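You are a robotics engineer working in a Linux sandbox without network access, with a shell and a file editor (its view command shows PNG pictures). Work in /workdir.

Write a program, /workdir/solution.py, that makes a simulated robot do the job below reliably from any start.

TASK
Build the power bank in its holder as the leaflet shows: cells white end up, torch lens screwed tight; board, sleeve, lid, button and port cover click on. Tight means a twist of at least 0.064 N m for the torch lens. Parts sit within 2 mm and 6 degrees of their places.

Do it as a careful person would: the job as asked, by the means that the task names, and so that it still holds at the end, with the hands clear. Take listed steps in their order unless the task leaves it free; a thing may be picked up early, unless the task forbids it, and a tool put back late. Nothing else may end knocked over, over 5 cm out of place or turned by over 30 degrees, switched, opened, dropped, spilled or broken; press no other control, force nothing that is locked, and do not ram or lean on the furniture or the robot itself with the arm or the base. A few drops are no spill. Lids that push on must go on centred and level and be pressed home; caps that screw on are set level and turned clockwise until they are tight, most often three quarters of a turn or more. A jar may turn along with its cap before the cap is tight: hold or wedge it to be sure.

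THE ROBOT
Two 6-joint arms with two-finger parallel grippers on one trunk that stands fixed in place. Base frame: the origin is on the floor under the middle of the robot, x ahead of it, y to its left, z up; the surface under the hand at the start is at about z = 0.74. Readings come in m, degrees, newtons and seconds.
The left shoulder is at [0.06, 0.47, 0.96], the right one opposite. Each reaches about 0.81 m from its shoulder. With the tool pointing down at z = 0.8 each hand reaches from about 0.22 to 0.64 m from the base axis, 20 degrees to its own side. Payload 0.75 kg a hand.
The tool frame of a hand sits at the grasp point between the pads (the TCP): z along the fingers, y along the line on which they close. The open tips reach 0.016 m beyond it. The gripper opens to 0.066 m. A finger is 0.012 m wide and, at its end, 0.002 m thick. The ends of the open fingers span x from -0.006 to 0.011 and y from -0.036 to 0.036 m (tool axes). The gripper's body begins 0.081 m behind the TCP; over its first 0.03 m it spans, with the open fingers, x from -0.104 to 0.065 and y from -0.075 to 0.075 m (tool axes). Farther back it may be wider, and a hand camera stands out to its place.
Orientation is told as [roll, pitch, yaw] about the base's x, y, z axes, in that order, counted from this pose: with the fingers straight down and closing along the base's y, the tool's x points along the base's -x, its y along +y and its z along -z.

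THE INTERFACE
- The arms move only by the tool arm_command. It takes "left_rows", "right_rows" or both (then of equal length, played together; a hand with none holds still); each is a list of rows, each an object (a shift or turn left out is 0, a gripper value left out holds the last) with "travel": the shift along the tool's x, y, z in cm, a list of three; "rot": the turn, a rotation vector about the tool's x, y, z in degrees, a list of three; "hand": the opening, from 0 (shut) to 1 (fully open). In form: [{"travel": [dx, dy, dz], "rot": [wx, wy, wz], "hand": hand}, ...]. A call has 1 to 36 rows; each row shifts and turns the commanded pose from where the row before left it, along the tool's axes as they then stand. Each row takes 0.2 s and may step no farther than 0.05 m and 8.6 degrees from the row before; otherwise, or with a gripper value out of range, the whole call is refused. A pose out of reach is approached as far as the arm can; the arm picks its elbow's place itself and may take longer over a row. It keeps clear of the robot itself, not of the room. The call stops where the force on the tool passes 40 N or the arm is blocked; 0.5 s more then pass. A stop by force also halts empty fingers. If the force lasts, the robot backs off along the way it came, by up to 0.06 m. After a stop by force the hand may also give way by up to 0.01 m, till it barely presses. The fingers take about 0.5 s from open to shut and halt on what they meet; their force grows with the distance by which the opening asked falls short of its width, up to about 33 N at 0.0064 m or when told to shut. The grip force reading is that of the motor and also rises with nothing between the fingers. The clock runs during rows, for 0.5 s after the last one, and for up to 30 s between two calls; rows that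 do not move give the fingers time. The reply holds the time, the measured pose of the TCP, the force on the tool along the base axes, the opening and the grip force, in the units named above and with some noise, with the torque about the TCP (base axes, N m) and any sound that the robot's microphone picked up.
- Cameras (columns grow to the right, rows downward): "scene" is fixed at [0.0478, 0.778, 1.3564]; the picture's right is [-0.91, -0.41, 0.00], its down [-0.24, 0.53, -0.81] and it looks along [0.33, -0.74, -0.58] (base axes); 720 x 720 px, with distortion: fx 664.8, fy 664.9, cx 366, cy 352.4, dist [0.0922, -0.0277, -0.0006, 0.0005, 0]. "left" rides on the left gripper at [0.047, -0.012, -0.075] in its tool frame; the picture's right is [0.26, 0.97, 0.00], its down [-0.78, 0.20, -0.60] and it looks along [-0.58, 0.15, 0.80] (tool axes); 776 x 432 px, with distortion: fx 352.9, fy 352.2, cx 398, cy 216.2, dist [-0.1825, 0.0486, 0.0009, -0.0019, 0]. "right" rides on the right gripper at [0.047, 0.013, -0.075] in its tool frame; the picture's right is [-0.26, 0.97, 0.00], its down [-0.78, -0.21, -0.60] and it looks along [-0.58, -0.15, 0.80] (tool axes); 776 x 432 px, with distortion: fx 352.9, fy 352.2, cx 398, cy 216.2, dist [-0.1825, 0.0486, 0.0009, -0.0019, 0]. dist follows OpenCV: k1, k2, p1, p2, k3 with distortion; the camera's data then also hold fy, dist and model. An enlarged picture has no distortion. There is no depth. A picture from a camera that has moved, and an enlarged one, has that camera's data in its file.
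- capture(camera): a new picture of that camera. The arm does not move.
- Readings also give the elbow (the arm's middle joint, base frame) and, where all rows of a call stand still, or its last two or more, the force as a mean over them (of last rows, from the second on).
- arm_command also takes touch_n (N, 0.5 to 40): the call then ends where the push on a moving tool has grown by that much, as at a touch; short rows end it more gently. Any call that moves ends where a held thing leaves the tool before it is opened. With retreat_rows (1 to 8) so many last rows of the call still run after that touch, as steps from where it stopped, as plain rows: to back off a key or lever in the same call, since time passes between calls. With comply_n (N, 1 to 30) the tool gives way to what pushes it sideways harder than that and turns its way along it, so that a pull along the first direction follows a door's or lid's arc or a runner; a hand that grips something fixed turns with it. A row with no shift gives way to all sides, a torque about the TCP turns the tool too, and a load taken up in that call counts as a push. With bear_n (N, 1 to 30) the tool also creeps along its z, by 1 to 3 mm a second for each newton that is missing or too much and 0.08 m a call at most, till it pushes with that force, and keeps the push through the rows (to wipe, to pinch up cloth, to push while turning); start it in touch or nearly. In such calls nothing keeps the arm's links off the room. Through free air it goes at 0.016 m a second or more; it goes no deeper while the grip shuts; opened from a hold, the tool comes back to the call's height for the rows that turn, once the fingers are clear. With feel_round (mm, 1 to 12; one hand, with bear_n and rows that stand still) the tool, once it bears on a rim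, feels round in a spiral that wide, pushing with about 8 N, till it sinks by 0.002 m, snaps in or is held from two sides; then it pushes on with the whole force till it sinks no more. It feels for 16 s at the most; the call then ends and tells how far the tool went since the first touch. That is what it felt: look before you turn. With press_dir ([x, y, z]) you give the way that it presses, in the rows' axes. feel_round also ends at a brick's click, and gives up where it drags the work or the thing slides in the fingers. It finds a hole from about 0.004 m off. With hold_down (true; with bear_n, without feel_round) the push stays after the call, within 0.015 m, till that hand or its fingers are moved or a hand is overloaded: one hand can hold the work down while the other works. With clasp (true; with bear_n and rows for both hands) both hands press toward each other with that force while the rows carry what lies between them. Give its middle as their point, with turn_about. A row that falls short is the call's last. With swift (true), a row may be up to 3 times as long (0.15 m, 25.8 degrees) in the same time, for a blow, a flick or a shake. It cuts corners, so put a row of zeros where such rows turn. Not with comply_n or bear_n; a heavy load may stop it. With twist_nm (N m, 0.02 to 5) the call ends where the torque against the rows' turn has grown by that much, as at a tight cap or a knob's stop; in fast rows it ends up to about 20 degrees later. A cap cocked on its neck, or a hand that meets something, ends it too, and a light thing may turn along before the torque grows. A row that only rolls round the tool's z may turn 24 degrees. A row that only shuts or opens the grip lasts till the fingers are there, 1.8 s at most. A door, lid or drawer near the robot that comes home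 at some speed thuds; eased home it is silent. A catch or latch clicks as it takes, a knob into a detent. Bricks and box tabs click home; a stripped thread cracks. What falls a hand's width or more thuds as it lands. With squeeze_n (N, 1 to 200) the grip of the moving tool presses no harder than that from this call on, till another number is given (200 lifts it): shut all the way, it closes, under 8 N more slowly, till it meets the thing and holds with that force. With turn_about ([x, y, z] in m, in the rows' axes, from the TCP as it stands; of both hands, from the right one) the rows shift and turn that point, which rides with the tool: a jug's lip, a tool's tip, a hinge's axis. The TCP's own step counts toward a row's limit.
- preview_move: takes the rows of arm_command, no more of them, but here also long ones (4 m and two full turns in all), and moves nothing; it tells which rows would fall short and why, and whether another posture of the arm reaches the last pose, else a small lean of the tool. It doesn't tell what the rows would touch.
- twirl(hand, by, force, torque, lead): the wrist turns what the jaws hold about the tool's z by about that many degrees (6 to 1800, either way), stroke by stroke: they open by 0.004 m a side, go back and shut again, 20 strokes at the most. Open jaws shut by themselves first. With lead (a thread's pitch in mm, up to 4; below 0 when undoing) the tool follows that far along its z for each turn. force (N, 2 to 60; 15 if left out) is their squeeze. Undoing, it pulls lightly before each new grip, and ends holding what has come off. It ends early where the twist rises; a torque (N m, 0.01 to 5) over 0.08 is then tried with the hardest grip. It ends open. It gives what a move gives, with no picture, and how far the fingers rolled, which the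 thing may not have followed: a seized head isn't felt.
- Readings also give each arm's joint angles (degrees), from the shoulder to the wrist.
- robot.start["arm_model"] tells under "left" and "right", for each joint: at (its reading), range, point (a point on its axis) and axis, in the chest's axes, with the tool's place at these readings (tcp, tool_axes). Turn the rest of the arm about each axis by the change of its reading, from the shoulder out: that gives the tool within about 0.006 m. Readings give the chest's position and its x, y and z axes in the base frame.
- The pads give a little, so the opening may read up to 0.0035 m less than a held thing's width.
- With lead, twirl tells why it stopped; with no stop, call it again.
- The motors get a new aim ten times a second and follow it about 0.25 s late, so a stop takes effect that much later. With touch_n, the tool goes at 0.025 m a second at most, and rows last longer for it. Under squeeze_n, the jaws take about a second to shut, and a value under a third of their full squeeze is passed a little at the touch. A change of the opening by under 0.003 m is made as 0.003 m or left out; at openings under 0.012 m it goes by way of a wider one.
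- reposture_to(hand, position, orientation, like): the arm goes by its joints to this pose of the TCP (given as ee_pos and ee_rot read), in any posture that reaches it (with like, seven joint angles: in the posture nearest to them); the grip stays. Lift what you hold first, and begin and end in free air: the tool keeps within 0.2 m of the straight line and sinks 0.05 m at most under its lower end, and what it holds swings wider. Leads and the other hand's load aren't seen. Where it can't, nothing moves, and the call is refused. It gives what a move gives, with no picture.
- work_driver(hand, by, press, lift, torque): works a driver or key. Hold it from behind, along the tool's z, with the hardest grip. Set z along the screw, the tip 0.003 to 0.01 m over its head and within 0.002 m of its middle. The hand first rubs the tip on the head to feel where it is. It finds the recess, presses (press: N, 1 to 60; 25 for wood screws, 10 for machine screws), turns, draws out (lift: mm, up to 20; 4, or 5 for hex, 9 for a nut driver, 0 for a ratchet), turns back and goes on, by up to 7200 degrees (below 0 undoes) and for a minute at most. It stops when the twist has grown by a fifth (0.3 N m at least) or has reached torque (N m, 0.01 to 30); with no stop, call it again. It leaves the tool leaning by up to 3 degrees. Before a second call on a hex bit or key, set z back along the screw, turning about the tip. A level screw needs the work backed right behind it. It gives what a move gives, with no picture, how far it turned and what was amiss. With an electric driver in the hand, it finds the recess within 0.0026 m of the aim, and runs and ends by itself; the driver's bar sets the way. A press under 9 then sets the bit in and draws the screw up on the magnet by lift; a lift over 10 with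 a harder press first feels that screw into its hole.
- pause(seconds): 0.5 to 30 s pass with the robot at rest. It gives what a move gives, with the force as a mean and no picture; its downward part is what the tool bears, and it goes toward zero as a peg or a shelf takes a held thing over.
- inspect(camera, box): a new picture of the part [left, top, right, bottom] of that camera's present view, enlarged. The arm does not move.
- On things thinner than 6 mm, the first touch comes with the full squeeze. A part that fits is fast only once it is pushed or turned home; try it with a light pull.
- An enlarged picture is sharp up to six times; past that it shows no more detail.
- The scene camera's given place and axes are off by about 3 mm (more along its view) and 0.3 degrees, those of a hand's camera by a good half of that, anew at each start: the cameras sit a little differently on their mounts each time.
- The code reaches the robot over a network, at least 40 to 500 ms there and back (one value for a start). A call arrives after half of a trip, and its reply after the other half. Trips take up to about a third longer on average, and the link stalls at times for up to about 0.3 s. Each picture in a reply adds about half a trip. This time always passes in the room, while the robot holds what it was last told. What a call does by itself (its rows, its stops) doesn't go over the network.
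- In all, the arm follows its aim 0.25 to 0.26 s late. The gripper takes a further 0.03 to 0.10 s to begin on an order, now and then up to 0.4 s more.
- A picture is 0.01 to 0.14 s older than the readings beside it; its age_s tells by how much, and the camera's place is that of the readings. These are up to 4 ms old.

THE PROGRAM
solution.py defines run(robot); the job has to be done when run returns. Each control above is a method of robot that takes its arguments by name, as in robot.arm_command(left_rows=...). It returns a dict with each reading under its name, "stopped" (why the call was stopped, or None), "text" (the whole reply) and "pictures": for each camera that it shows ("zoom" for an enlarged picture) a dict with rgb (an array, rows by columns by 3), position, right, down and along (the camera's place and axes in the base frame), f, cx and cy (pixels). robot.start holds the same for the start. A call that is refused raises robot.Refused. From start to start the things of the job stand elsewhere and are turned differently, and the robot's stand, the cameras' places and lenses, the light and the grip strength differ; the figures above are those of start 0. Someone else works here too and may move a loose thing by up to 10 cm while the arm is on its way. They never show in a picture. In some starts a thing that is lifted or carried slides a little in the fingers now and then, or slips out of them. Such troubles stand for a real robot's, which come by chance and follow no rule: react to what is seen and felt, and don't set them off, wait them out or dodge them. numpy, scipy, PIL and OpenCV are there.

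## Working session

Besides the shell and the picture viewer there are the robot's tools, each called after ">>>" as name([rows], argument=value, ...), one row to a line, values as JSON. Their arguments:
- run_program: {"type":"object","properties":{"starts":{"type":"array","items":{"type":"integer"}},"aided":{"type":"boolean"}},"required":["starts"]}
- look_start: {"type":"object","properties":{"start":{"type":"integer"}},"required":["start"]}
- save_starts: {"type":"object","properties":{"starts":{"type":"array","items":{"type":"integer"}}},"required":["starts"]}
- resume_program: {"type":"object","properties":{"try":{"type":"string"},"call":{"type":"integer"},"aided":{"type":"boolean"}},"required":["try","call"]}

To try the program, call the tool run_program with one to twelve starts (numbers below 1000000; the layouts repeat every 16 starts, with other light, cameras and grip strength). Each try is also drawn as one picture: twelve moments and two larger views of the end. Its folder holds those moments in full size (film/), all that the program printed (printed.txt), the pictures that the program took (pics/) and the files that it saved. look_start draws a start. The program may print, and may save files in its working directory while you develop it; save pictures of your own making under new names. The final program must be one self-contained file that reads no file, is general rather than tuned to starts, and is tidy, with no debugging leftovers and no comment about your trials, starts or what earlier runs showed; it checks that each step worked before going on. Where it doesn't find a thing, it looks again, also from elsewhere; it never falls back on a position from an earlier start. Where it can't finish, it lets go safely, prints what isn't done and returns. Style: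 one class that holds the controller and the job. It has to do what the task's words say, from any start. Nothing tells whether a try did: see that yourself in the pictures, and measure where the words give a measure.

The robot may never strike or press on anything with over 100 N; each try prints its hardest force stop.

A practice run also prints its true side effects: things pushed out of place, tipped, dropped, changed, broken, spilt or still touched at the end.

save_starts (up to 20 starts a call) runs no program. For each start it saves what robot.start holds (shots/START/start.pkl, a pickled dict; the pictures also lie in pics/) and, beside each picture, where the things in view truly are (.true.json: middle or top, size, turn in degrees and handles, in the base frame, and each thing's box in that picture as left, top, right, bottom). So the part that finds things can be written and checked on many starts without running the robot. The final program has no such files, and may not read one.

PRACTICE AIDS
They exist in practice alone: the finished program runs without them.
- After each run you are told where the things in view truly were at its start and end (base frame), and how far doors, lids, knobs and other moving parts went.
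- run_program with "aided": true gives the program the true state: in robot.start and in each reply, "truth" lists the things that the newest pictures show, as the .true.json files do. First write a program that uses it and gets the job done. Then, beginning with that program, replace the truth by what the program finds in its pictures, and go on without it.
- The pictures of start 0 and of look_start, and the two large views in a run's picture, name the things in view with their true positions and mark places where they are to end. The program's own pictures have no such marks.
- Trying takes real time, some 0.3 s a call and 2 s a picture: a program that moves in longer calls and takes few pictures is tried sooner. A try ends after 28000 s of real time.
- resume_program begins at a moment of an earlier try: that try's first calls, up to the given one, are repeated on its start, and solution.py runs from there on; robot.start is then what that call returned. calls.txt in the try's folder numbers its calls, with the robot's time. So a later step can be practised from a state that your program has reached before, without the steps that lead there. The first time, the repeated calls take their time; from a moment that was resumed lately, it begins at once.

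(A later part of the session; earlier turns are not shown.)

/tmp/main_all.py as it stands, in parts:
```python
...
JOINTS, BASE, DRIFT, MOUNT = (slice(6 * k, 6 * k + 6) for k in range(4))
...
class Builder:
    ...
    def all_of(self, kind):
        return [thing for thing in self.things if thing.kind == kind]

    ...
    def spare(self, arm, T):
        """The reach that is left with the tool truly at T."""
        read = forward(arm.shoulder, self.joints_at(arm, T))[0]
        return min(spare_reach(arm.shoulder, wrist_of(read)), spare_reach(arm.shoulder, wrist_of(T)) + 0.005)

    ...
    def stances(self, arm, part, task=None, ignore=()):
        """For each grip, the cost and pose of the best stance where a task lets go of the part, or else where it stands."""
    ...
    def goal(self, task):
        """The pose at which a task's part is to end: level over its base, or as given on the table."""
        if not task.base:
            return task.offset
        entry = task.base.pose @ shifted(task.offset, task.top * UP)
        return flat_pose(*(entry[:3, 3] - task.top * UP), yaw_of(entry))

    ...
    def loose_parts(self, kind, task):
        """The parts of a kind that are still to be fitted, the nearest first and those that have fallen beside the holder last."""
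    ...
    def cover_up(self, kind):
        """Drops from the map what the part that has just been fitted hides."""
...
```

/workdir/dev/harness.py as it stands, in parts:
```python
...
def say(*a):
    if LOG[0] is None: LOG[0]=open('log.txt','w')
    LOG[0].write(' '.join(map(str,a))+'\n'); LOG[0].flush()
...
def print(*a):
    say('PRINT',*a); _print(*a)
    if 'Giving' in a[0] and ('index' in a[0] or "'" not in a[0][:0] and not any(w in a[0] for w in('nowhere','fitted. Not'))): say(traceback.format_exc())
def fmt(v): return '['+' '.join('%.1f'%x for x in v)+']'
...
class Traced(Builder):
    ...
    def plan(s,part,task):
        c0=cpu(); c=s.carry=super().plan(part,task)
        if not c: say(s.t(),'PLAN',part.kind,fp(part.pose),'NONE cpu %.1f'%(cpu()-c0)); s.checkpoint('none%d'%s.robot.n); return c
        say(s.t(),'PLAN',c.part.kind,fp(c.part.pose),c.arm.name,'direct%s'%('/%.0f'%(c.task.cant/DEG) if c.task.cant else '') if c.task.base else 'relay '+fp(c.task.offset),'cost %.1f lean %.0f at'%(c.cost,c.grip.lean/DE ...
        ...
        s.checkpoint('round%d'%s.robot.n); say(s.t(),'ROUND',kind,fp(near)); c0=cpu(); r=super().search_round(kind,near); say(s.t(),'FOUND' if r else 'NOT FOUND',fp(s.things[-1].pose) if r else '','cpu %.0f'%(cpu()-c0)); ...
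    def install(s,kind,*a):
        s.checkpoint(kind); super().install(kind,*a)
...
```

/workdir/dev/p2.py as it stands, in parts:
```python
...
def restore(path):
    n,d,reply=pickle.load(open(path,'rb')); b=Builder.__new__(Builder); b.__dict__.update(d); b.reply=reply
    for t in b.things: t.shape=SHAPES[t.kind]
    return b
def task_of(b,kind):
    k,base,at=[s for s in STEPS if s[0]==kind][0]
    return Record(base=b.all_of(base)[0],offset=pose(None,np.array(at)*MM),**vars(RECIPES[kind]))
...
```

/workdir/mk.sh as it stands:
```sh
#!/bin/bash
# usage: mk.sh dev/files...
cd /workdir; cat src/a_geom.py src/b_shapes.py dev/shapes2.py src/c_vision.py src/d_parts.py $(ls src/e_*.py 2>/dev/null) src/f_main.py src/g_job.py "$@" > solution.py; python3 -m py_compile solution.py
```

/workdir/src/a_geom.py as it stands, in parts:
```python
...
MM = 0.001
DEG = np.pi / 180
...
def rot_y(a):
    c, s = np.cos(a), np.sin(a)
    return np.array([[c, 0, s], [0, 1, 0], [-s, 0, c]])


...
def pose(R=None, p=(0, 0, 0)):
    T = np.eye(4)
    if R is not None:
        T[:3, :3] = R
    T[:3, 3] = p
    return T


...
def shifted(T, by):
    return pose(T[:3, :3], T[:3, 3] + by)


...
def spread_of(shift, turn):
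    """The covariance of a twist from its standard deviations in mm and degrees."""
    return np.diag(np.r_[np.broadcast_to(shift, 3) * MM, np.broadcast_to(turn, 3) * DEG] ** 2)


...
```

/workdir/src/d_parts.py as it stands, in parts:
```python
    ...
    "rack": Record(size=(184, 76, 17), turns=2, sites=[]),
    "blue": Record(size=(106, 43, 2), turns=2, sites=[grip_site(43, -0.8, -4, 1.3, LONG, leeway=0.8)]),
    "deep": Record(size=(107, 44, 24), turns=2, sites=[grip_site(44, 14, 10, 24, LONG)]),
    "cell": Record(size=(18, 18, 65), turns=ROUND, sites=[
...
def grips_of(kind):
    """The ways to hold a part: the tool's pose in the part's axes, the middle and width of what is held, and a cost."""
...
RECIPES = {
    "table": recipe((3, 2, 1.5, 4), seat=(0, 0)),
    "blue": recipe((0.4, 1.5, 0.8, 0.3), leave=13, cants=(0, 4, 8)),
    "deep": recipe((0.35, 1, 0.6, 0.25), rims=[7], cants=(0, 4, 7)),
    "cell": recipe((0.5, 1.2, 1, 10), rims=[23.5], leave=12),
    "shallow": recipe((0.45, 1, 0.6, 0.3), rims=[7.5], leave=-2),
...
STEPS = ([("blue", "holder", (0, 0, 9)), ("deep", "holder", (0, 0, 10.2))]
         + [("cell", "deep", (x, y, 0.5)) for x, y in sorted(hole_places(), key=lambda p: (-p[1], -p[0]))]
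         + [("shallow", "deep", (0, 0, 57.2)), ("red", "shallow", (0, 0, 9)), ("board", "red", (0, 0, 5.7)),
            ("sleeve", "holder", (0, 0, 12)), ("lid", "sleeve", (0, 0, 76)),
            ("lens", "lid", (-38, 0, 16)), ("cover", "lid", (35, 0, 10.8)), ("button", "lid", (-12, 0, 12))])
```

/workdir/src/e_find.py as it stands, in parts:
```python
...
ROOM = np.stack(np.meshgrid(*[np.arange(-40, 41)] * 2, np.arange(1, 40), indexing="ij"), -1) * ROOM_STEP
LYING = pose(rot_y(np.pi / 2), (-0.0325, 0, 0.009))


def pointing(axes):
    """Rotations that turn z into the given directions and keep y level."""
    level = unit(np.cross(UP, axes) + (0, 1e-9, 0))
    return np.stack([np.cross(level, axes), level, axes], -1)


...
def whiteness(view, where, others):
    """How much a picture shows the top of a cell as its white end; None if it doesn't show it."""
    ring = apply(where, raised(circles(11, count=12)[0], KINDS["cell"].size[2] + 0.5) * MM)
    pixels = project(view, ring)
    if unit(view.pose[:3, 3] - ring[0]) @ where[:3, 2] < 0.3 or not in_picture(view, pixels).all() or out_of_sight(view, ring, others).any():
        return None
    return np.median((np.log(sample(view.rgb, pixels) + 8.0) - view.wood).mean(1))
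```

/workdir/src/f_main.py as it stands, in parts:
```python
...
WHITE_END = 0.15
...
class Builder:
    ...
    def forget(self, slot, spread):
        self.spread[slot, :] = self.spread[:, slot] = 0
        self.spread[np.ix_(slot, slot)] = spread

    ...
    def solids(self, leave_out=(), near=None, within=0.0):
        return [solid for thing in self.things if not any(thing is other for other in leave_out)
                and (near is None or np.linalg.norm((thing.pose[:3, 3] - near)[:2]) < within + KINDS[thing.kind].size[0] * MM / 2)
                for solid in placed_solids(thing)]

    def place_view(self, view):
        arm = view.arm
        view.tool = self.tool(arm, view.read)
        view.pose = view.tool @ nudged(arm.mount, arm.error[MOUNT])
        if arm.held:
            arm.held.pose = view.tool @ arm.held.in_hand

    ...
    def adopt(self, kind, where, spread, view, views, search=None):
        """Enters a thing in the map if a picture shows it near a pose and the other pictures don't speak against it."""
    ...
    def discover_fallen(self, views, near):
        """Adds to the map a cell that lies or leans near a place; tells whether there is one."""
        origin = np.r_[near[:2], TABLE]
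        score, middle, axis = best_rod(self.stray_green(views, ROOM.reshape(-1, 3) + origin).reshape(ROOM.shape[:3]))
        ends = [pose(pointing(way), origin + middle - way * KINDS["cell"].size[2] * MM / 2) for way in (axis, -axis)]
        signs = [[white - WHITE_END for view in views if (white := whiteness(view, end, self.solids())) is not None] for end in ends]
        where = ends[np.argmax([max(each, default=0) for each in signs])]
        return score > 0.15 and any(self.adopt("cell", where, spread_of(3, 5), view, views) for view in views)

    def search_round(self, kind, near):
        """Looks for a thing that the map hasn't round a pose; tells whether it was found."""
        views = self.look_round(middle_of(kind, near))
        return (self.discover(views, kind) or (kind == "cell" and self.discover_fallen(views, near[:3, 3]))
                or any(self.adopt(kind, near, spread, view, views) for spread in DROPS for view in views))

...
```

```bash
cd /workdir; cat dev/shapes2.py; cat dev/f1.py; cat dev/p2.py; cat dev/core.py | head -60
```

```text
DIM=dict(sx=144.,sy=74.,sd=5.7,sz=6.85,hz=6.2,tl=110.9,tw=47.8,tz=17.45,til=108.,tiw=45.,tfz=8.5,
 dl=107.,dw=44.,dh=24.,dd=18.9,cd=17.8,ch=64.6,cw=14.5,ct=17.7,cb=7.,bl=106.1,bw=43.1,bh=1.3,bp=11.9,bz=1.85,
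 rl=99.9,rw=37.9,rh=1.6,rd=5.,rdz=1.75,rcl=23.3,rcw=11.4,rcz=9.8,rpx=34.,rpd=5.7,rpz=9.8,
 sl=106.8,sw=43.9,sh=11.3,shd=12.8,shz=9.3,srl=105.8,srw=43.4,
 vl=114.4,vw=51.4,vh=81.8,vil=111.,viw=48.,vc=3.,vfl=111.,vfw=48.,
 ll=114.3,lw=51.4,lh=16.,lbx=-38.,lbd=18.,lbz=22.,lyd=5.9,lyz=22.1,lhx=-12.,lhd=13.6,lpx=35.,lpl=24.7,lpw=16.7,lsz=3.1,
 ol=96.,ow=38.,oh=5.7,obx=-38.,obd=13.8,obz=10.,oyd=5.1,oyz=10.9,ocl=17.3,ocw=11.6,ocz=11.3,ocx=7.,oux=35.,oul=5.6,ouw=13.,ouz=14.,
 al=184.4,aw=76.2,ah=17.,ad=19.,
 nd=27.1,nh=12.,ng=20.3,kl=28.05,kw=20.2,kh=8.3,kt=3.1,ud=12.8,uh=9.)
def shapes(D):
    D=Record(**D); S={}; H=hole_places()
    screws=corners(D.sx,D.sy)
    S['holder']=[top_edge(circles(D.sd,screws,12),D.sz,BLUE),foot_edge(circles(D.sd,screws,12),D.hz,BLUE),
        top_edge(oblong(D.tl,D.tw,2),D.tz,DARK),hole_edge(oblong(D.til,D.tiw,1),D.tz,None,DARK),
        *walls(D.tl,D.tw,5,D.tz,1.5),block(91,68,0,8),block(132,40,0,8)]
    S['deep']=[top_edge(oblong(D.dl,D.dw),D.dh,RED,BRIGHT),foot_edge(oblong(D.dl,D.dw),0,RED),marking(circles(D.dd,H),D.dh,DARK),
        flanks(0.1,2,22,RED,corners(D.dl,D.dw)),block(D.dl,D.dw,0,D.dh)]
    S['cell']=[flanks(D.cd,3,62,GREEN),foot_edge(circles(D.cd),0.5,GREEN),marking(circles(D.cw),D.ch,(1,0,0)),top_edge(circles(D.ct),D.ch-0.3,GREEN),drum(D.cd,0,D.ch)]
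    S['blue']=[top_edge(oblong(D.bl,D.bw),D.bh,BLUE),foot_edge(oblong(D.bl,D.bw),0,BLUE),marking(circles(D.bp,H,gap=0.55),D.bz,(1,0,0)),block(D.bl,D.bw,0,D.bh)]
    posts=[(D.rpx,0),(-D.rpx,0)]
    S['red']=[top_edge(oblong(D.rl,D.rw),D.rh,RED),foot_edge(oblong(D.rl,D.rw),0,RED),marking(circles(D.rd,H,10),D.rdz,UNRED),
        top_edge(oblong(D.rcl,D.rcw),D.rcz,(-1,0,0)),foot_edge(oblong(D.rcl,D.rcw),D.rh,(-1,0,0)),top_edge(circles(D.rpd,posts,12),D.rpz,UNRED),
        block(D.rl,D.rw,0,D.rh),block(D.rcl,D.rcw,0,D.rcz)]+[drum(D.rpd,0,D.rpz,p) for p in posts]
    S['shallow']=[marking(circles(D.shd,H),D.shz,DARK),foot_edge(oblong(D.sl,D.sw),0,BLUE),top_edge(oblong(D.srl,D.srw,2),D.sh,BLUE),
        block(D.sl,D.sw,0,D.shz),*walls(D.srl,D.srw,0,D.sh,2.2)]
    S['sleeve']=[top_edge(oblong(D.vl,D.vw,3),D.vh,BLUE,PALE),marking(oblong(D.vil,D.viw,2),D.vh,(0,0,-1)),foot_edge(oblong(D.vl,D.vw,3),0,BLUE),foot_edge(turned_in(oblong(D.vfl,D.vfw,2)),0,NAVY),
        flanks(2*D.vc,3,79,BLUE,corners(D.vl,D.vw,D.vc)),*walls(D.vl,D.vw,0,D.vh,1.6,D.vc)]
    S['lid']=[top_edge(oblong(D.ll,D.lw,3),D.lh,DARK,BRIGHT),foot_edge(oblong(D.ll,D.lw,3),D.lsz,DARK),
        top_edge(circles(D.lbd,[(D.lbx,0)],24),D.lbz,BRIGHT),marking(circles(D.lyd,[(D.lbx,0)],16),D.lyz,YELLOW),
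        top_edge(circles(D.lhd,[(D.lhx,0)]),D.lh,DARK),top_edge(oblong(D.lpl,D.lpw,at=(D.lpx,0)),D.lh,DARK),
        block(D.ll,D.lw,D.lsz,D.lh,3),drum(D.lbd,0,D.lbz,(D.lbx,0))]
    S['board']=[top_edge(oblong(D.ol,D.ow,2),D.oh,GREEN),foot_edge(oblong(D.ol,D.ow,2),D.oh-1.6,GREEN),top_edge(circles(D.obd,[(D.obx,0)]),D.obz,RED),
        marking(circles(D.oyd,[(D.obx,0)],14),D.oyz,YELLOW),top_edge(oblong(D.ocl,D.ocw,at=(D.ocx,0)),D.ocz,RED),foot_edge(oblong(D.ocl,D.ocw,at=(D.ocx,0)),D.oh,RED),
        block(D.ol,D.ow,D.oh-1.6,D.oh,2),block(D.ocl,D.ocw,5,D.ocz,at=(D.ocx,0)),drum(D.obd,5,D.obz,(D.obx,0)),block(6,6,5,10,at=(-12,0)),
        *[p for x in(D.oux-7,D.oux+7) for p in(block(D.oul,D.ouw,5,D.ouz,at=(x,0)),top_edge(oblong(D.oul,D.ouw,at=(x,0)),D.ouz,RED))]]
    S['rack']=[top_edge(oblong(D.al,D.aw,step=4),D.ah,BLUE,BRIGHT),foot_edge(oblong(D.al,D.aw,step=4),0,BLUE),
        marking(circles(D.ad,[(36*i,19*j) for i in range(-2,3) for j in(1,-1)],10),D.ah,DARK),block(D.al,D.aw,0,D.ah)]
    S['lens']=[marking(circles(D.ng,count=32),D.nh,EITHER),top_edge(circles(D.nd,count=40),D.nh,PALE,PALE),drum(D.nd,0,D.nh)]
    S['cover']=[top_edge(oblong(D.kl,D.kw,1,step=1),D.kh,PALE),foot_edge(oblong(D.kl,D.kw,1,step=1),D.kh-D.kt,PALE),block(D.kl,D.kw,D.kh-D.kt,D.kh,1)]
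    S['button']=[top_edge(circles(D.ud,count=32),D.uh-0.5,RED),foot_edge(circles(D.ud,count=32),0,RED),flanks(D.ud,1,8,RED,step=1),drum(D.ud,0,D.uh)]
    return S
SHAPES=shapes(DIM)
import sys,time; sys.path.insert(0,'/workdir/dev')
from core import *
ims=[]
for run,ns,near in (('runs/026_start18',(138,140,142),(0.502,0.207)),('runs/021_start29',(244,246,248),(0.456,0.35))):
    V=views_of(run); views=[open_view(V[n])[0] for n in ns]; things=open_view(V[ns[-1]])[1]
    wood=wood_colour([open_view(V[n])[0] for n in list(V)[:11]])
    b=Builder.__new__(Builder); b.things=things; b.place_view=lambda v:None
    for v in views: v.wood=wood
    c=time.process_time(); origin=np.r_[near,TABLE]
    vol=b.stray_green(views,ROOM.reshape(-1,3)+origin).reshape(ROOM.shape[:3]); c1=time.process_time()
    score,mid,axis=best_rod(vol); print(run,score,(mid+origin)*1000,axis,'cpu',c1-c,time.process_time()-c1)
    ends=[pose(pointing(w),origin+mid-w*0.0325) for w in (axis,-axis)]
    print([[whiteness(v,e,b.solids()) for v in views] for e in ends])
    print('known',[whiteness(v,t.pose,b.solids([t])) for v in views for t in things if t.kind=='cell'][:12])
    t=Record(kind='cell',pose=ends[0],shape=SHAPES['cell'])
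    for v in views:
        u=project(v,mid+origin).astype(int); x0=int(np.clip(u[0]-70,0,776-140)); y0=int(np.clip(u[1]-55,0,432-110))
        ims.append(overlay(v,[t],3,(x0,y0,x0+140,y0+110)))
save(mont(ims,3))
import sys; sys.path.insert(0,'/workdir/dev')
from core import *
def restore(path):
    n,d,reply=pickle.load(open(path,'rb')); b=Builder.__new__(Builder); b.__dict__.update(d); b.reply=reply
    for t in b.things: t.shape=SHAPES[t.kind]
    return b
def task_of(b,kind):
    k,base,at=[s for s in STEPS if s[0]==kind][0]
    return Record(base=b.all_of(base)[0],offset=pose(None,np.array(at)*MM),**vars(RECIPES[kind]))
if __name__=='__main__':
    b=restore(sys.argv[1]); kind=sys.argv[2]; task=task_of(b,kind); part=b.all_of(kind)[0]
    print([(t.kind,fp(t.pose)) for t in b.things if t.kind!='cell'])
    for arm in b.arms:
        s=b.stances(arm,part); e=b.stances(arm,part,task)
        print(arm.name,'start',[(round(g.lean/DEG),round(g.middle[0]*1000),round(c,1)) for g,(c,_) in zip(grips_of(kind),s) if c<np.inf][:30])
        print(arm.name,'end',[(round(g.lean/DEG),round(g.middle[0]*1000),round(c,1)) for g,(c,_) in zip(grips_of(kind),e) if c<np.inf][:30])
    sp=b.free_spots(part); print(len(sp), sorted({(round(s[0,3]*1000),round(s[1,3]*1000)) for s in sp}))
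import glob,os,sys,json,pickle
for _f in ['src/a_geom.py','src/b_shapes.py','dev/shapes2.py','src/c_vision.py','src/d_parts.py']+sorted(glob.glob('/workdir/src/e_*.py')):
    _p=os.path.join('/workdir',_f); exec(compile(open(_p).read(),_p,'exec'))
open('/tmp/main_all.py','w').write(open('/workdir/src/f_main.py').read()+open('/workdir/src/g_job.py').read())
exec(compile(open('/tmp/main_all.py').read(),'/tmp/main_all.py','exec'))
sys.path.insert(0,'/workdir/dev')
from mont import mont
np.set_printoptions(suppress=True,precision=2,linewidth=200)
U6=np.r_[[1000]*3,[1/DEG]*3]
def fmt(v): return '['+' '.join('%.1f'%x for x in v)+']'
def fp(T): return fmt(np.r_[T[:3,3]*1000,rotation_vector(T[:3,:3]@rot_z(-yaw_of(T)))[:2]/DEG,yaw_of(T)/DEG])
def loadall(path):
    out=[]
    with open(path,'rb') as f:
        while True:
            try: out.append(pickle.load(f))
            except EOFError: return out
def rundir(r):
    c=sorted(glob.glob('/workdir/runs/%03d_*'%int(r))) if str(r).isdigit() else [r]
    return c[0]
def load_pic(png):
    p=json.load(open(png[:-4]+'.json')); p['rgb']=cv2.imread(png)[:,:,::-1].copy(); return p
def views_of(r):
    """call number -> (view, things)"""
    d=rundir(r); tape=loadall(d+'/tape.pkl'); shots=[t for t in tape if t[1] in('capture','inspect')]
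    pngs=[p for p in sorted(glob.glob(d+'/pics/*.png'),key=lambda p:int(os.path.basename(p).split('_')[0])) if not os.path.basename(p).startswith('000')]
    pngs=pngs[len(pngs)-len(shots):] if len(pngs)>=len(shots) else pngs
    file={t[0]:p for t,p in zip(shots,pngs)}
    out={}
    for n,name,P,w,mount,things in loadall(d+'/views.pkl'):
        if n in file: out[n]=(file[n],name,P,w,mount,things)
    return out
def open_view(rec):
    f,name,P,w,mount,things=rec
    v=make_view(load_pic(f),finger_screens(w,mount)); v.pose=P; v.name=name; v.width=w; v.mount=mount
    return v,[Record(kind=k,pose=T,shape=SHAPES[k],good=g,held=h) for k,T,g,h in things]
def overlay(v,things,scale=2,crop=None,label=''):
    im=np.clip(v.rgb,0,255).astype(np.uint8)[:,:,::-1]
    x0,y0,x1,y1=crop or (0,0,*v.size)
    im=cv2.resize(im[y0:y1,x0:x1],None,fx=scale,fy=scale,interpolation=cv2.INTER_CUBIC)
    for t in things:
        e=outline(v,t,[s for o in things if o is not t for s in placed_solids(o)])
        if e is None: continue
        col=(0,255,255) if getattr(t,'good',True) else (255,0,255)
        for p in ((e.pixels-(x0,y0)+0.5)*scale-0.5): cv2.circle(im,(int(round(p[0])),int(round(p[1]))),0 if scale<1.5 else 1,col,-1)
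    cv2.putText(im,label,(4,16),0,0.55,(0,255,0),1)
    return im
def save(im,path='/workdir/dev/v/a.png'):
    if os.path.exists(path): os.remove(path)
    cv2.imwrite(path,im)
```

```bash
cd /workdir; cat src/c_vision.py
```

```text
# ---------------------------------------------------------------- fitting shapes to pictures

EDGE_NOISE, EDGE_BLOAT = 0.7, 0.25
WIDE_SEARCH = 0.008


def make_view(picture, screens):
    """A picture with the solids (camera axes) that block its sight."""
    rgb = np.ascontiguousarray(picture["rgb"], np.uint8)
    return Record(rgb=rgb, f=np.array([picture["f"], picture.get("fy", picture["f"])]),
                  centre=np.array([picture["cx"], picture["cy"]]), dist=np.array(picture.get("dist", np.zeros(5)), float),
                  size=np.array(rgb.shape[1::-1]), pose=None, screens=screens, tones=None)


def to_pixels(view, local):
    """Pixels of points in the camera's axes; those outside the lens's field land far outside the picture."""
    xy = local[..., :2] / np.maximum(local[..., 2:], 1e-4)
    x, y = xy[..., 0], xy[..., 1]
    k1, k2, p1, p2, k3 = view.dist
    r = np.minimum(x * x + y * y, 3.0)
    gain = 1 + r * (k1 + r * (k2 + r * k3))
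    bent = np.stack([x * gain + 2 * p1 * x * y + p2 * (r + 2 * x * x), y * gain + p1 * (r + 2 * y * y) + 2 * p2 * x * y], -1)
    return np.clip(bent * view.f + view.centre, -9999, 9999)


def to_rays(view, pixels):
    """The directions of pixels in the camera's axes."""
    rays = np.concatenate([(pixels - view.centre) / view.f, np.ones(pixels.shape[:-1] + (1,))], -1)
    for _ in range(12):
        rays[..., :2] += (pixels - to_pixels(view, rays)) / view.f
    return unit(rays)


def project(view, points):
    return to_pixels(view, apply(inverse(view.pose), points))


def in_picture(view, pixels, border=2):
    return ((pixels >= border) & (pixels <= view.size - 1 - border)).all(-1)


def sample(image, pixels):
    flat = pixels.reshape(-1, 2).astype(np.float32)
    columns = 512
    grid = np.zeros((-(-len(flat) // columns) * columns or columns, 2), np.float32)
    grid[:len(flat)] = flat
    out = cv2.remap(image, grid.reshape(-1, columns, 2), None, cv2.INTER_LINEAR, borderMode=cv2.BORDER_REPLICATE)
    return out.reshape(len(grid), -1)[:len(flat)].reshape(pixels.shape[:-1] + image.shape[2:])


def placed_solids(body, grow=0.0):
    R, p = body.pose[:3, :3], body.pose[:3, 3]
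    return [(s.normals @ R.T, s.offsets + grow + s.normals @ R.T @ p) for s in body.shape if s.kind == "solid"]


def clearance(points, solids):
    """About how far the nearest point stays from the solids; below 0 where one is inside."""
    return min([(points @ normals.T - offsets).max(1).min() for normals, offsets in solids], default=1.0)


def blocked(points, eye, solids):
    """Whether the line from each point to the eye passes through one of the convex solids."""
    hidden = np.zeros(len(points), bool)
    for normals, offsets in solids:
        start, end = points @ normals.T - offsets, normals @ eye - offsets
        near = ~((start > 0) & (end > 0)).any(1) & ~hidden
        if near.any():
            start = start[near]
            with np.errstate(divide="ignore", invalid="ignore"):
                t = start / (start - end)
            hidden[near] = np.where(start > 0, t, 0).max(1) < np.where(end > 0, t, 1).min(1)
    return hidden


def out_of_sight(view, points, solids):
    return blocked(points, view.pose[:3, 3], solids) | blocked(apply(inverse(view.pose), points), np.zeros(3), view.screens)


def outline(view, body, others=()):
    """The points of a body's edges that the other solids leave in view, with their pixels, outward directions and tints."""
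    eye = apply(inverse(body.pose), view.pose[:3, 3])
    found = []
    for number, piece in enumerate(body.shape):
        if piece.kind == "edge":
            sight = unit(eye - piece.point)
            facing, other = (sight * piece.face).sum(1) > 0.04, (sight * piece.other).sum(1) > 0
            for crease, tint in enumerate(piece.tints):
                rows = np.flatnonzero(facing & (other == bool(crease)))
                if tint is not None and len(rows):
                    found.append((piece.point[rows], piece.out[rows], np.cross(piece.face[rows], piece.out[rows]), tint, number, rows))
        elif piece.kind == "flank":
            toward = raised((eye - piece.axis)[:, :2], 0)
            cosine = np.minimum(piece.radius / np.linalg.norm(toward, axis=1, keepdims=True), 1)
            for sign in (1, -1):
                out = unit(toward) * cosine + sign * np.cross(UP, unit(toward)) * np.sqrt(1 - cosine ** 2)
                rows = np.flatnonzero((cosine[:, 0] < 0.8) & ((out * np.sign(piece.axis))[:, :2] > -0.05).all(1))
                if len(rows):
                    found.append(((piece.axis + piece.radius * out)[rows], out[rows], np.tile(UP, (len(rows), 1)), piece.tints[0], number, rows))
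    if not found:
        return None
    local, out, along = (np.vstack([f[k] for f in found]) for k in range(3))
    tint = np.vstack([np.tile(f[3], (len(f[0]), 1)) for f in found]).astype(np.float32)
    piece = np.concatenate([np.full(len(f[0]), f[4]) for f in found])
    row = np.concatenate([f[5] for f in found])
    points = apply(body.pose, local)
    pixels = project(view, points)
    keep = ~blocked(points, view.pose[:3, 3], placed_solids(body, -0.2 * MM))
    whole = keep.sum()
    keep &= in_picture(view, pixels, 4)
    keep[keep] = ~out_of_sight(view, points[keep], others)
    if not keep.any():
        return None
    local, out, along, pixels = local[keep], out[keep], along[keep], pixels[keep]
    tangent = unit(project(view, apply(body.pose, local + 1e-5 * along)) - pixels)
    normal = np.c_[-tangent[:, 1], tangent[:, 0]]
    normal *= np.sign((normal * (project(view, apply(body.pose, local + 1e-5 * out)) - pixels)).sum(1))[:, None]
    return Record(local=local, pixels=pixels, normal=normal, tint=tint[keep], piece=piece[keep], row=row[keep], out=out, whole=whole)


def find_edges(view, edges, reach):
    """How far along its normal each edge truly lies, in pixels, and how sure that is (0 to 1)."""
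    steps = np.arange(-np.ceil(reach) - 2, np.ceil(reach) + 2.1, 0.5)
    tangent = np.c_[-edges.normal[:, 1], edges.normal[:, 0]]
    line = edges.pixels[:, None] + steps[:, None] * edges.normal[:, None]
    profile = sum(sample(view.rgb, line + k * tangent[:, None]).astype(np.float32) for k in (-1, 0, 1)) / 3
    level = (np.log(profile + 12) * edges.tint[:, None]).sum(-1)
    drop = level[:, :-4] - level[:, 4:]
    drop = np.where((edges.tint == EITHER).all(1, keepdims=True), np.abs(drop), drop)
    peak = (drop[:, 1:-1] >= drop[:, :-2]) & (drop[:, 1:-1] > drop[:, 2:])
    merit = np.where(peak, np.sqrt(np.clip(drop[:, 1:-1], 0, 0.6)), 0) * np.exp(-0.5 * (steps[3:-3] / (0.7 * reach)) ** 2)
    rows = np.arange(len(profile))
    best = merit.argmax(1) + 1
    change = profile[:, :-4] - profile[:, 4:]
    slope = (change * change[rows, best][:, None]).sum(-1)
    around = np.clip(best[:, None] + np.arange(-1, 2), 1, slope.shape[1] - 2)
    top = around[rows, slope[rows[:, None], around].argmax(1)]
    a, b, c = (slope[rows, top + k] for k in (-1, 0, 1))
    offset = steps[top + 2] + 0.5 * np.clip(0.5 * (c - a) / np.maximum(2 * b - a - c, 1e-6), -1, 1)
    return offset, np.clip((drop[rows, best] - 0.03) / 0.07, 0, 1) * (merit.max(1) > 0)


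def edge_motion(view, points, normal):
    """How each edge moves along its normal, in pixels, as its point shifts along the outer axes."""
    pixels = project(view, points)
    return np.stack([((project(view, points + 1e-6 * e) - pixels) * normal).sum(1) * 1e6 for e in np.eye(3)], 1)


def fit(view, body, others, expected, spread, reaches=(5, 3, 2)):
    """Moves a body from where it stands till its edges lie on those in the picture.

    Gives its pose and covariance, how many edge points are in sight and the share of them that was found.
    """
    body = Record(shape=body.shape, pose=body.pose)
    firmness = np.linalg.inv(spread)
    for reach in reaches:
        edges = outline(view, body, others)
        if edges is None:
            return Record(pose=expected, twist=np.zeros(6), surprise=0.0, spread=spread, count=0, whole=1, share=0.0)
        offset, sure = find_edges(view, edges, reach)
        goal = (edges.pixels * edges.normal).sum(1) + offset
        groups = (edges.piece[:, None] == np.unique(edges.piece)).astype(float)
        bloat = np.zeros(groups.shape[1])
        for scale in (0.6 * reach, 0.4 * reach, 0.3 * reach):
            points = apply(body.pose, edges.local)
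            miss = goal - (project(view, points) * edges.normal).sum(1)
            motion = edge_motion(view, points, edges.normal)
            J = np.c_[motion, np.cross(points - body.pose[:3, 3], motion)]
            for _ in range(2):
                left = miss - groups @ bloat
                weight = sure / (1 + (left / scale) ** 2) ** 2 / EDGE_NOISE ** 2
                hold = weight @ groups + 1 / EDGE_BLOAT ** 2
                bloat = (weight * miss) @ groups / hold
            shared = (J * weight[:, None]).T @ groups
            H = (J * weight[:, None]).T @ J - (shared / hold) @ shared.T + firmness
            pull = J.T @ (weight * miss) - shared @ bloat + firmness @ difference(expected, body.pose)
            body.pose = nudged(body.pose, np.linalg.solve(H, pull))
    twist = difference(body.pose, expected)
    return Record(pose=body.pose, twist=twist, surprise=twist @ firmness @ twist, spread=np.linalg.inv(H), count=len(left),
                  whole=edges.whole, share=((sure > 0.3) & (np.abs(left) < 1.0)).mean())


def shift_scores(view, edges, radius):
    """How well the edges lie on the picture's for each shift of up to radius pixels."""
    pixels = np.round(edges.pixels).astype(int)
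    low, high = np.maximum(pixels.min(0) - radius - 5, 0), pixels.max(0) + radius + 6
    logs = np.log(view.rgb[low[1]:high[1], low[0]:high[0]] + np.float32(12))
    score = np.zeros((2 * radius + 1, 2 * radius + 1), np.float32)
    for tint in np.unique(edges.tint, axis=0):
        level = cv2.GaussianBlur(cv2.transform(logs, tint[None]), (0, 0), 0.8)
        dx, dy = cv2.Sobel(level, cv2.CV_32F, 1, 0) / 8, cv2.Sobel(level, cv2.CV_32F, 0, 1) / 8
        soft = np.sqrt(dx ** 2 + dy ** 2 + 0.04 ** 2)
        slope = cv2.copyMakeBorder(cv2.GaussianBlur(cv2.merge([dx / soft, dy / soft]), (0, 0), 1.5), *[radius] * 4, cv2.BORDER_CONSTANT, value=0)
        rows = (edges.tint == tint).all(1)
        for (u, v), normal in zip(pixels[rows] - low, edges.normal[rows].astype(np.float32)):
            rise = slope[v:v + 2 * radius + 1, u:u + 2 * radius + 1] @ normal
            score += np.abs(rise) if tuple(tint) == EITHER else -rise
    return score / (len(pixels) + 5)


def rough_fits(view, body, others, spread):
    """The few poses, within the given spread, at which the body's edges lie about on those in the picture."""
    turn = np.sqrt(spread[5, 5])
    steps = int(2.2 * turn / (4 * DEG))
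    peaks = []
    for angle in np.arange(-steps, steps + 1) * 4 * DEG:
        guess = Record(shape=body.shape, pose=nudged(body.pose, spread[5] / spread[5, 5] * angle))
        edges = outline(view, guess, others)
        if edges is None:
            continue
        rest = spread - np.outer(spread[5], spread[5]) / (spread[5, 5] + (2 * DEG) ** 2)
        middle = apply(guess.pose, edges.local.mean(0))
        J = edge_motion(view, np.array([middle, middle]), np.eye(2)) @ lever(guess.pose[:3, 3], middle)[:3]
        scatter = J @ rest @ J.T + np.eye(2)
        radius = int(min(3.5 * np.sqrt(np.linalg.eigvalsh(scatter)[1]), 90))
        if radius < 6 and not steps:
            break
        shifts = np.stack(np.meshgrid(*[np.arange(-radius, radius + 1.0)] * 2), -1)
        surprise = (shifts @ np.linalg.inv(scatter) * shifts).sum(-1) + (angle / turn) ** 2
        score = shift_scores(view, edges, radius) * np.exp(-0.02 * surprise)
        for _ in range(3 if np.trace(spread[:3, :3]) > WIDE_SEARCH ** 2 else 1):
            shift = shifts.reshape(-1, 2)[score.argmax()]
            peaks.append((score.max(), nudged(guess.pose, rest @ J.T @ np.linalg.solve(scatter, shift))))
            score[np.linalg.norm(shifts - shift, axis=-1) < 8] = -1
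    poses = []
    for score, T in sorted(peaks, key=lambda peak: -peak[0]):
        if score > 0.65 * max(peak[0] for peak in peaks) and all(np.linalg.norm((T - P)[:3, 3]) > WIDE_SEARCH for P in poses):
            poses.append(T)
    return poses[:3] or [body.pose]


# ---------------------------------------------------------------- the gripper

TIP = 0.016
TIP_MIDDLE = np.array([0.0025, 0.0, TIP])
TIP_HALF_WIDTH = 0.0055
FULL_OPENING = 0.066


def finger_solids(opening, grow=1.5 * MM):
    """Each finger as two convex solids in the tool's axes."""
    solids = []
    for sign in (1, -1):
        for planes in (
                [((0, 0, 1), (0, 0, TIP)), ((0, 0, -1), (0, 0, -0.081)),
                 ((0, -1, -0.07), (0, -1.2 * MM, TIP)), ((0, 1, 0.45), (0, 0.8 * MM, TIP)), ((0, 1, 0), (0, 0.026, 0)),
                 ((1, 0, 0.30), (0.008, 0, TIP)), ((-1, 0, 0.30), (-0.003, 0, TIP))],
                [((0, 0, 1), (0, 0, -0.038)), ((0, 0, -1), (0, 0, -0.081)), ((0, -1, 0), (0, 0.003, 0)),
                 ((0, 1, 0), (0, 0.026, 0)), ((1, 0, 0), (0.032, 0, 0)), ((1, 0, 0.9), (0.024, 0, -0.038)),
                 ((-1, 0, 0), (-0.030, 0, 0))]):
            normals = unit([n for n, _ in planes]) * (1, sign, 1)
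            points = (np.array([p for _, p in planes]) + (0, opening / 2, 0)) * (1, sign, 1)
            solids.append((normals, (normals * points).sum(1) + grow))
    return solids


def finger_screens(opening, mount):
    return [(n @ mount[:3, :3], d - n @ mount[:3, 3]) for n, d in finger_solids(opening)]


def finger_points(opening):
    points = []
    for back in (0, 0.004, 0.009, 0.015, 0.023, 0.032, 0.043, 0.055, 0.07, 0.085):
        half, thick = min(TIP_HALF_WIDTH + 0.29 * back + 0.008 * (back > 0.06), 0.031), min(0.002 + 0.42 * back, 0.026)
        points += [(TIP_MIDDLE[0] + x * half, side * (opening / 2 + y), TIP - back)
                   for x in (-1, 0, 1) for y in (0, thick) for side in (1, -1)]
    return np.array(points)


def grid_points(xs, ys, zs):
    return np.stack(np.meshgrid(xs, ys, zs), -1).reshape(-1, 3) * MM


BODY_POINTS = np.vstack([
    grid_points((-25, 0, 25), np.linspace(-76, 76, 11), (-81, -112)),
    grid_points((36, 52, 68), (-30, -15, 0, 15, 30), (-70, -88, -106)),
    grid_points((-50, -68, -86, -104), (-24, -8, 8, 24), (-102,)),
    grid_points((-115,), (-24, -8, 8, 24), (-125, -150, -175)),
    grid_points((-45, 45), (-40, 0, 40), (-130, -165, -200, -240))])
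```

```bash
cd /workdir; python3 - <<'E'
import re
p='src/f_main.py'; s=open(p).read()
a=s.index('        ends = [pose(pointing(way), origin + middle'); b=s.index('    def search_round')
s=s[:a]+'''        ends = [pose(pointing(way), origin + middle) @ pose(None, (0, 0, -0.0325)) for way in (axis, -axis)]
        if score < 0.15 or not any(self.adopt("cell", end, spread_of(4, 7), view, views) for view in views for end in ends):
            return False
        cell = self.things[-1]
        ends, others = (cell.pose, cell.pose @ UPENDED), self.solids([cell])
        for view in views:
            self.place_view(view)
        signs = [[white - WHITE_END for view in views if (white := whiteness(view, end, others)) is not None] for end in ends]
        cell.pose = ends[np.argmax([max(each, default=0.05 * end[2, 2]) for each, end in zip(signs, ends)])]
        self.forget(cell.slot, spread_of(2.5, 3))
        return True

'''+s[b:]
open(p,'w').write(s)
p='src/e_find.py'; s=open(p).read()
s=s.replace('''LYING = pose(rot_y(np.pi / 2), (-0.0325, 0, 0.009))
''','''LYING = pose(rot_y(np.pi / 2), (-0.0325, 0, 0.009))
UPENDED = pose(rot_y(np.pi), (0, 0, 0.0646))
''')
open(p,'w').write(s)
p='dev/harness.py'; s=open(p).read()
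s=s.replace('''    def install(s,kind,*a):''','''    def discover_fallen(s,views,near):
        r=super().discover_fallen(views,near)
        if r:
            c=s.things[-1]; say('  ends',[[None if (w:=whiteness(v,e,s.solids([c]))) is None else round(float(w),2) for v in views] for e in (c.pose,c.pose@UPENDED)])
        return r
    def install(s,kind,*a):''')
open(p,'w').write(s)
E
./mk.sh dev/harness.py; sed -n 1,200p dev/p1.py; python3 dev/p2.py runs/027_start39/ck_sleeve.pkl blue 2>&1 | cut -c1-900
```

```text
import sys,time; sys.path.insert(0,'/workdir/dev')
from offline import *
def world(s):
    b=Builder(Record(start=pickle.load(open('/workdir/shots/%d/start.pkl'%s,'rb'))))
    T=truth(s); d={k:P for k,P in T}; H=d['red'][:2,3]+(0.04,0.165)
    h=b.add_thing('holder',flat_pose(*H,TABLE,-np.pi/2),np.eye(6)); b.fixtures=fixtures_round(h.pose)
    for k,P in T: b.add_thing(k,P,np.eye(6))
    for k,p in(('lid',(0.45,-0.42)),('lens',(0.3,0.4)),('cover',(0.3,0.45)),('button',(0.25,0.4))): b.add_thing(k,flat_pose(*p,TABLE,0.5),np.eye(6))
    rel=PLAN-H; b.bare=(rel[...,0]>-0.21)&(rel[...,0]<0.11)&~((rel[...,0]<0.1)&(np.abs(rel[...,1]+0.165)<0.08))
    return b
if __name__=='__main__':
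  for s in map(int,sys.argv[1:]):
    b=world(s); out=[]; c0=time.process_time()
    for kind,base,at in STEPS:
        if not any(not t.built for t in b.all_of(kind)): continue
        task=Record(base=b.all_of(base)[0],offset=pose(None,np.array(at)*MM),**vars(RECIPES[kind])); part=b.loose_parts(kind,task)[0]; txt=kind[:3]
        for hop in range(9):
            c=b.plan(part,task)
            if not c: txt+=' NONE'; c=Record(task=task,part=part)
            else: txt+=' %s%.0f/%.0f'%(c.arm.name[0].upper(),c.grip.lean/DEG,c.cost)+('c%.0f'%(c.task.cant/DEG) if c.task.cant else '')+('*' if not c.grip.precise else '')+(c.part.kind[:3] if c.part is not part else '')
            c.part.pose=b.goal(c.task)
            if c.task.base: break
        part.built=True
        if kind!='cell' or 'NONE' in txt or hop: out.append(txt)
    print(s,'|'.join(out),'cpu %.0f'%(time.process_time()-c0),flush=True)
[('deep', '[478.7 98.2 739.2 -0.0 0.2 151.1]'), ('blue', '[464.7 -141.5 749.7 0.1 0.2 89.8]'), ('red', '[552.8 -141.9 749.4 0.1 0.7 89.8]'), ('holder', '[586.3 47.7 740.0 -0.0 0.0 -90.3]'), ('shallow', '[461.0 -378.1 738.5 -0.1 -0.2 132.7]'), ('rack', '[598.0 252.6 740.0 -0.0 0.0 89.7]'), ('sleeve', '[588.4 -300.6 738.5 -0.2 -0.0 -3.9]'), ('lid', '[445.1 -262.0 738.3 -0.0 0.1 9.4]'), ('board', '[639.6 -142.2 745.5 -0.2 -3.5 -90.4]'), ('lens', '[453.6 339.6 738.5 -0.3 0.3 -5.8]'), ('button', '[531.1 -18.9 740.1 0.1 -0.3 3.2]'), ('cover', '[481.1 176.5 740.5 -0.6 2.9 69.6]')]
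left start []
left end []
right start [(-48, 30, np.float64(1.1)), (-48, 42, np.float64(0.9)), (-40, 0, np.float64(0.8)), (-40, -15, np.float64(0.8)), (-40, 15, np.float64(0.7)), (-40, -30, np.float64(1.2)), (-40, 30, np.float64(0.7)), (-40, -42, np.float64(1.2)), (-40, 42, np.float64(0.6)), (-32, 0, np.float64(0.5)), (-32, -15, np.float64(0.5)), (-32, 15, np.float64(0.4)), (-32, -30, np.float64(0.5)), (-32, 30, np.float64(0.4)), (-32, -42, np.float64(0.6)), (-32, 42, np.float64(0.4)), (-24, 0, np.float64(0.3)), (-24, -15, np.float64(0.3)), (-24, 15, np.float64(0.3)), (-24, -30, np.float64(0.4)), (-24, 30, np.float64(0.3)), (-24, -42, np.float64(0.4)), (-24, 42, np.float64(0.3)), (-16, 0, np.float64(0.2)), (-16, -15, np.float64(0.3)), (-16, 15, np.float64(0.2)), (-16, -30, np.float64(0.3)), (-16, 30, np.float64(0.2)), (-16, -42, np.float64(0.3)), (-16, 42, np.float64(0.2))]
right end []
112 [(426, 0), (426, 20), (426, 220), (426, 240), (426, 260), (446, -40), (446, -20), (446, 0), (446, 20), (446, 40), (446, 220), (446, 240), (446, 260), (446, 280), (446, 400), (466, 0), (466, 20), (466, 40), (466, 280), (466, 400), (486, 0), (486, 20), (486, 300), (486, 400), (506, 340), (506, 360), (506, 400), (526, 340), (526, 360), (526, 380), (526, 400), (546, 380), (546, 400), (566, 380), (566, 400), (586, 380), (586, 400), (606, 380), (606, 400), (626, -240), (626, 380), (626, 400), (646, -240), (646, 380), (646, 400), (666, -240), (666, 0), (666, 20), (666, 40), (666, 60), (666, 80), (666, 380), (666, 400)]
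```

```bash
cd /workdir; grep -n "UPENDED" src/*.py dev/harness.py | head; python3 - <<'E'
import sys; sys.path.insert(0,'/workdir/dev')
from p2 import *
b=restore('runs/027_start39/ck_sleeve.pkl')
for kind in ('blue','deep'):
    task=task_of(b,kind); part=b.all_of(kind)[0]
    for cant in task.cants:
        t=Record(**vars(task)|{'cant':cant*DEG})
        for arm in b.arms:
            e=b.stances(arm,part,t)
            print(kind,cant,arm.name,[(round(g.lean/DEG),round(g.middle[0]*1000),round(float(c),1),round(b.spare(arm,T)*1000)) for g,(c,T) in zip(grips_of(kind),e) if c<np.inf][:12])
    c=b.plan(part,task); print(kind,c and (c.cost,c.task.base is not None,c.then.cost))
E
```

```text
src/e_find.py:119:UPENDED = pose(rot_y(np.pi), (0, 0, 0.0646))
src/f_main.py:377:        ends, others = (cell.pose, cell.pose @ UPENDED), self.solids([cell])
dev/harness.py:85:            c=s.things[-1]; say('  ends',[[None if (w:=whiteness(v,e,s.solids([c]))) is None else round(float(w),2) for v in views] for e in (c.pose,c.pose@UPENDED)])
blue 0 left []
blue 0 right []
blue 4 left [(-24, -42, 9.6, 5), (24, 42, 5.9, 7)]
blue 4 right []
blue 8 left [(-16, -42, 7.8, 5), (16, 42, 6.0, 8)]
blue 8 right []Traceback (most recent call last):
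  File "<stdin>", line 11, in <module>
  File "/tmp/main_all.py", line 660, in plan
    carries = [self.cheapest(part, Record(**vars(task) | {"cant": cant * DEG})) for cant in task.cants]
               ~~~~~~~~~~~~~^^^^^^^^^^^^^^^^^^^^^^^^^^^^^^^^^^^^^^^^^^^^^^^^^^^
  File "/tmp/main_all.py", line 648, in cheapest
    direct = min((self.best_carry(arm, part, task, *pair) for arm, *pair in zip(self.arms, starts, ends)), key=lambda c: c.cost)
  File "/tmp/main_all.py", line 648, in <genexpr>
    direct = min((self.best_carry(arm, part, task, *pair) for arm, *pair in zip(self.arms, starts, ends)), key=lambda c: c.cost)
                  ~~~~~~~~~~~~~~~^^^^^^^^^^^^^^^^^^^^^^^^
  File "/tmp/main_all.py", line 589, in best_carry
    costs = [grip.cost + start[0] + end[0] + 1.5 * sum(c.arm is arm and c.grip is grip for c in self.failures)
                                                                                                ^^^^^^^^^^^^^
AttributeError: 'Builder' object has no attribute 'failures'. Did you mean: 'fixtures'?
```

```bash
cd /workdir; sed -i 's/b.__dict__.update(d); b.reply=reply/b.failures=[]; b.__dict__.update(d); b.reply=reply/' dev/p2.py
sed -i 's/grip_site(43, -0.8, -4, 1.3, LONG, leeway=0.8)/grip_site(43, -0.8, -4, 1.3, LONG + (-47, 47), leeway=0.8)/; s/grip_site(44, 14, 10, 24, LONG)/grip_site(44, 14, 10, 24, LONG + (-47, 47))/' src/d_parts.py
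cat > dev/p3.py <<'E'
import sys; sys.path.insert(0,'/workdir/dev')
from p2 import *
b=restore(sys.argv[1]); dx=float(sys.argv[2])*MM if len(sys.argv)>2 else 0
for t in b.things: t.pose=shifted(t.pose,(dx,-dx,0))
print([(a.name,fmt(a.shoulder*1000),fmt(a.error[JOINTS]/DEG)) for a in b.arms])
for kind,base,at in STEPS:
    if not any(not t.built for t in b.all_of(kind)): continue
    task=Record(base=b.all_of(base)[0],offset=pose(None,np.array(at)*MM),**vars(RECIPES[kind])); part=b.loose_parts(kind,task)[0]; txt=kind[:3]
    for hop in range(9):
        c=b.plan(part,task)
        if not c: txt+=' NONE'; c=Record(task=task,part=part)
        else: txt+=' %s%.0f@%.0f/%.0f(sp%.0f)'%(c.arm.name[0].upper(),c.grip.lean/DEG,c.grip.middle[0]*1000,c.cost,b.spare(c.arm,c.place)*1000)+('c%.0f'%(c.task.cant/DEG) if c.task.cant else '')+('*' if not c.grip.precise else '')+(c.part.kind[:3] if c.part is not part else '')
        c.part.pose=b.goal(c.task)
        if c.task.base: break
    part.built=True; b.cover_up(kind); print(txt,end=' | ',flush=True)
E
python3 dev/p3.py runs/027_start39/ck_sleeve.pkl; echo;  python3 dev/p3.py runs/027_start39/ck_sleeve.pkl 6
```

```text
[('left', '[60.0 470.0 960.1]', '[0.7 0.7 -0.7 -2.5 -1.7 -0.0]'), ('right', '[60.0 -470.0 960.1]', '[-0.6 0.6 -0.1 1.4 -2.4 -3.3]')]
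blu R-8@0/19(sp24) L24@47/11(sp10)c4 | dee L24@30/5(sp13)c7 | cel L40@0/4(sp27) | cel L40@0/4(sp32) | cel L32@0/3(sp24) | cel L32@0/3(sp35) | cel L24@0/2(sp30) | cel L32@0/3(sp20) | cel L-32@0/3(sp32) | cel L-24@0/3(sp18) | cel L-24@0/2(sp31) | cel L-24@0/2(sp43) | sha R16@0/14(sp40) L40@30/6(sp16) | red R-8@-5/13(sp45) L40@0/5(sp28) | boa R24@35/20(sp88)* L40@-30/6(sp16) | sle R0@0/12(sp33) L48@15/5(sp17) | lid R16@0/13(sp35) L40@-30/6(sp17) | len L24@0/2(sp27) | cov L0@0/16(sp60) L48@0/9(sp15) | but L40@0/9(sp7) | 
[('left', '[60.0 470.0 960.1]', '[0.7 0.7 -0.7 -2.5 -1.7 -0.0]'), ('right', '[60.0 -470.0 960.1]', '[-0.6 0.6 -0.1 1.4 -2.4 -3.3]')]
blu NONE | dee L24@42/7(sp11)c7 | cel L40@0/4(sp18) | cel L40@0/4(sp24) | cel L40@0/3(sp36) | cel L32@0/3(sp27) | cel L32@0/2(sp38) | cel L40@0/4(sp33) | cel L-32@0/3(sp23) | cel L-32@0/3(sp37) | cel L-24@0/3(sp22) | cel L-24@0/2(sp35) | sha R-8@0/15(sp31) L40@42/7(sp13) | red R-16@-5/14(sp56) L40@0/5(sp19) | boa R24@35/21(sp85)* L40@-42/7(sp13) | sle R-8@0/14(sp35) L48@30/6(sp15) | lid R8@0/15(sp35) L40@-42/7(sp14) | len L32@0/3(sp42) | cov L8@0/20(sp42) L48@0/12(sp6) | but NONE | 
```

```bash
cd /workdir; echo "CAP[0]=1900" > dev/cap.py; ./mk.sh dev/harness.py dev/cap.py; timeout 550 python3 dev/dry.py 0 2>&1 | tail -3; tail -3 /tmp/dry/log.txt
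```

```text
right err [0.0 0.0 0.0 0.0 0.0 0.0] [0.0 0.0 0.0 0.0 0.0 0.0] [0.0 0.0 0.0 0.0 0.0 0.0] [0.0 0.0 0.0 0.0 0.0 0.0]
537 792s END cpu 21

right err [0.0 0.0 0.0 0.0 0.0 0.0] [0.0 0.0 0.0 0.0 0.0 0.0] [0.0 0.0 0.0 0.0 0.0 0.0] [0.0 0.0 0.0 0.0 0.0 0.0]
537 792s END cpu 21
```

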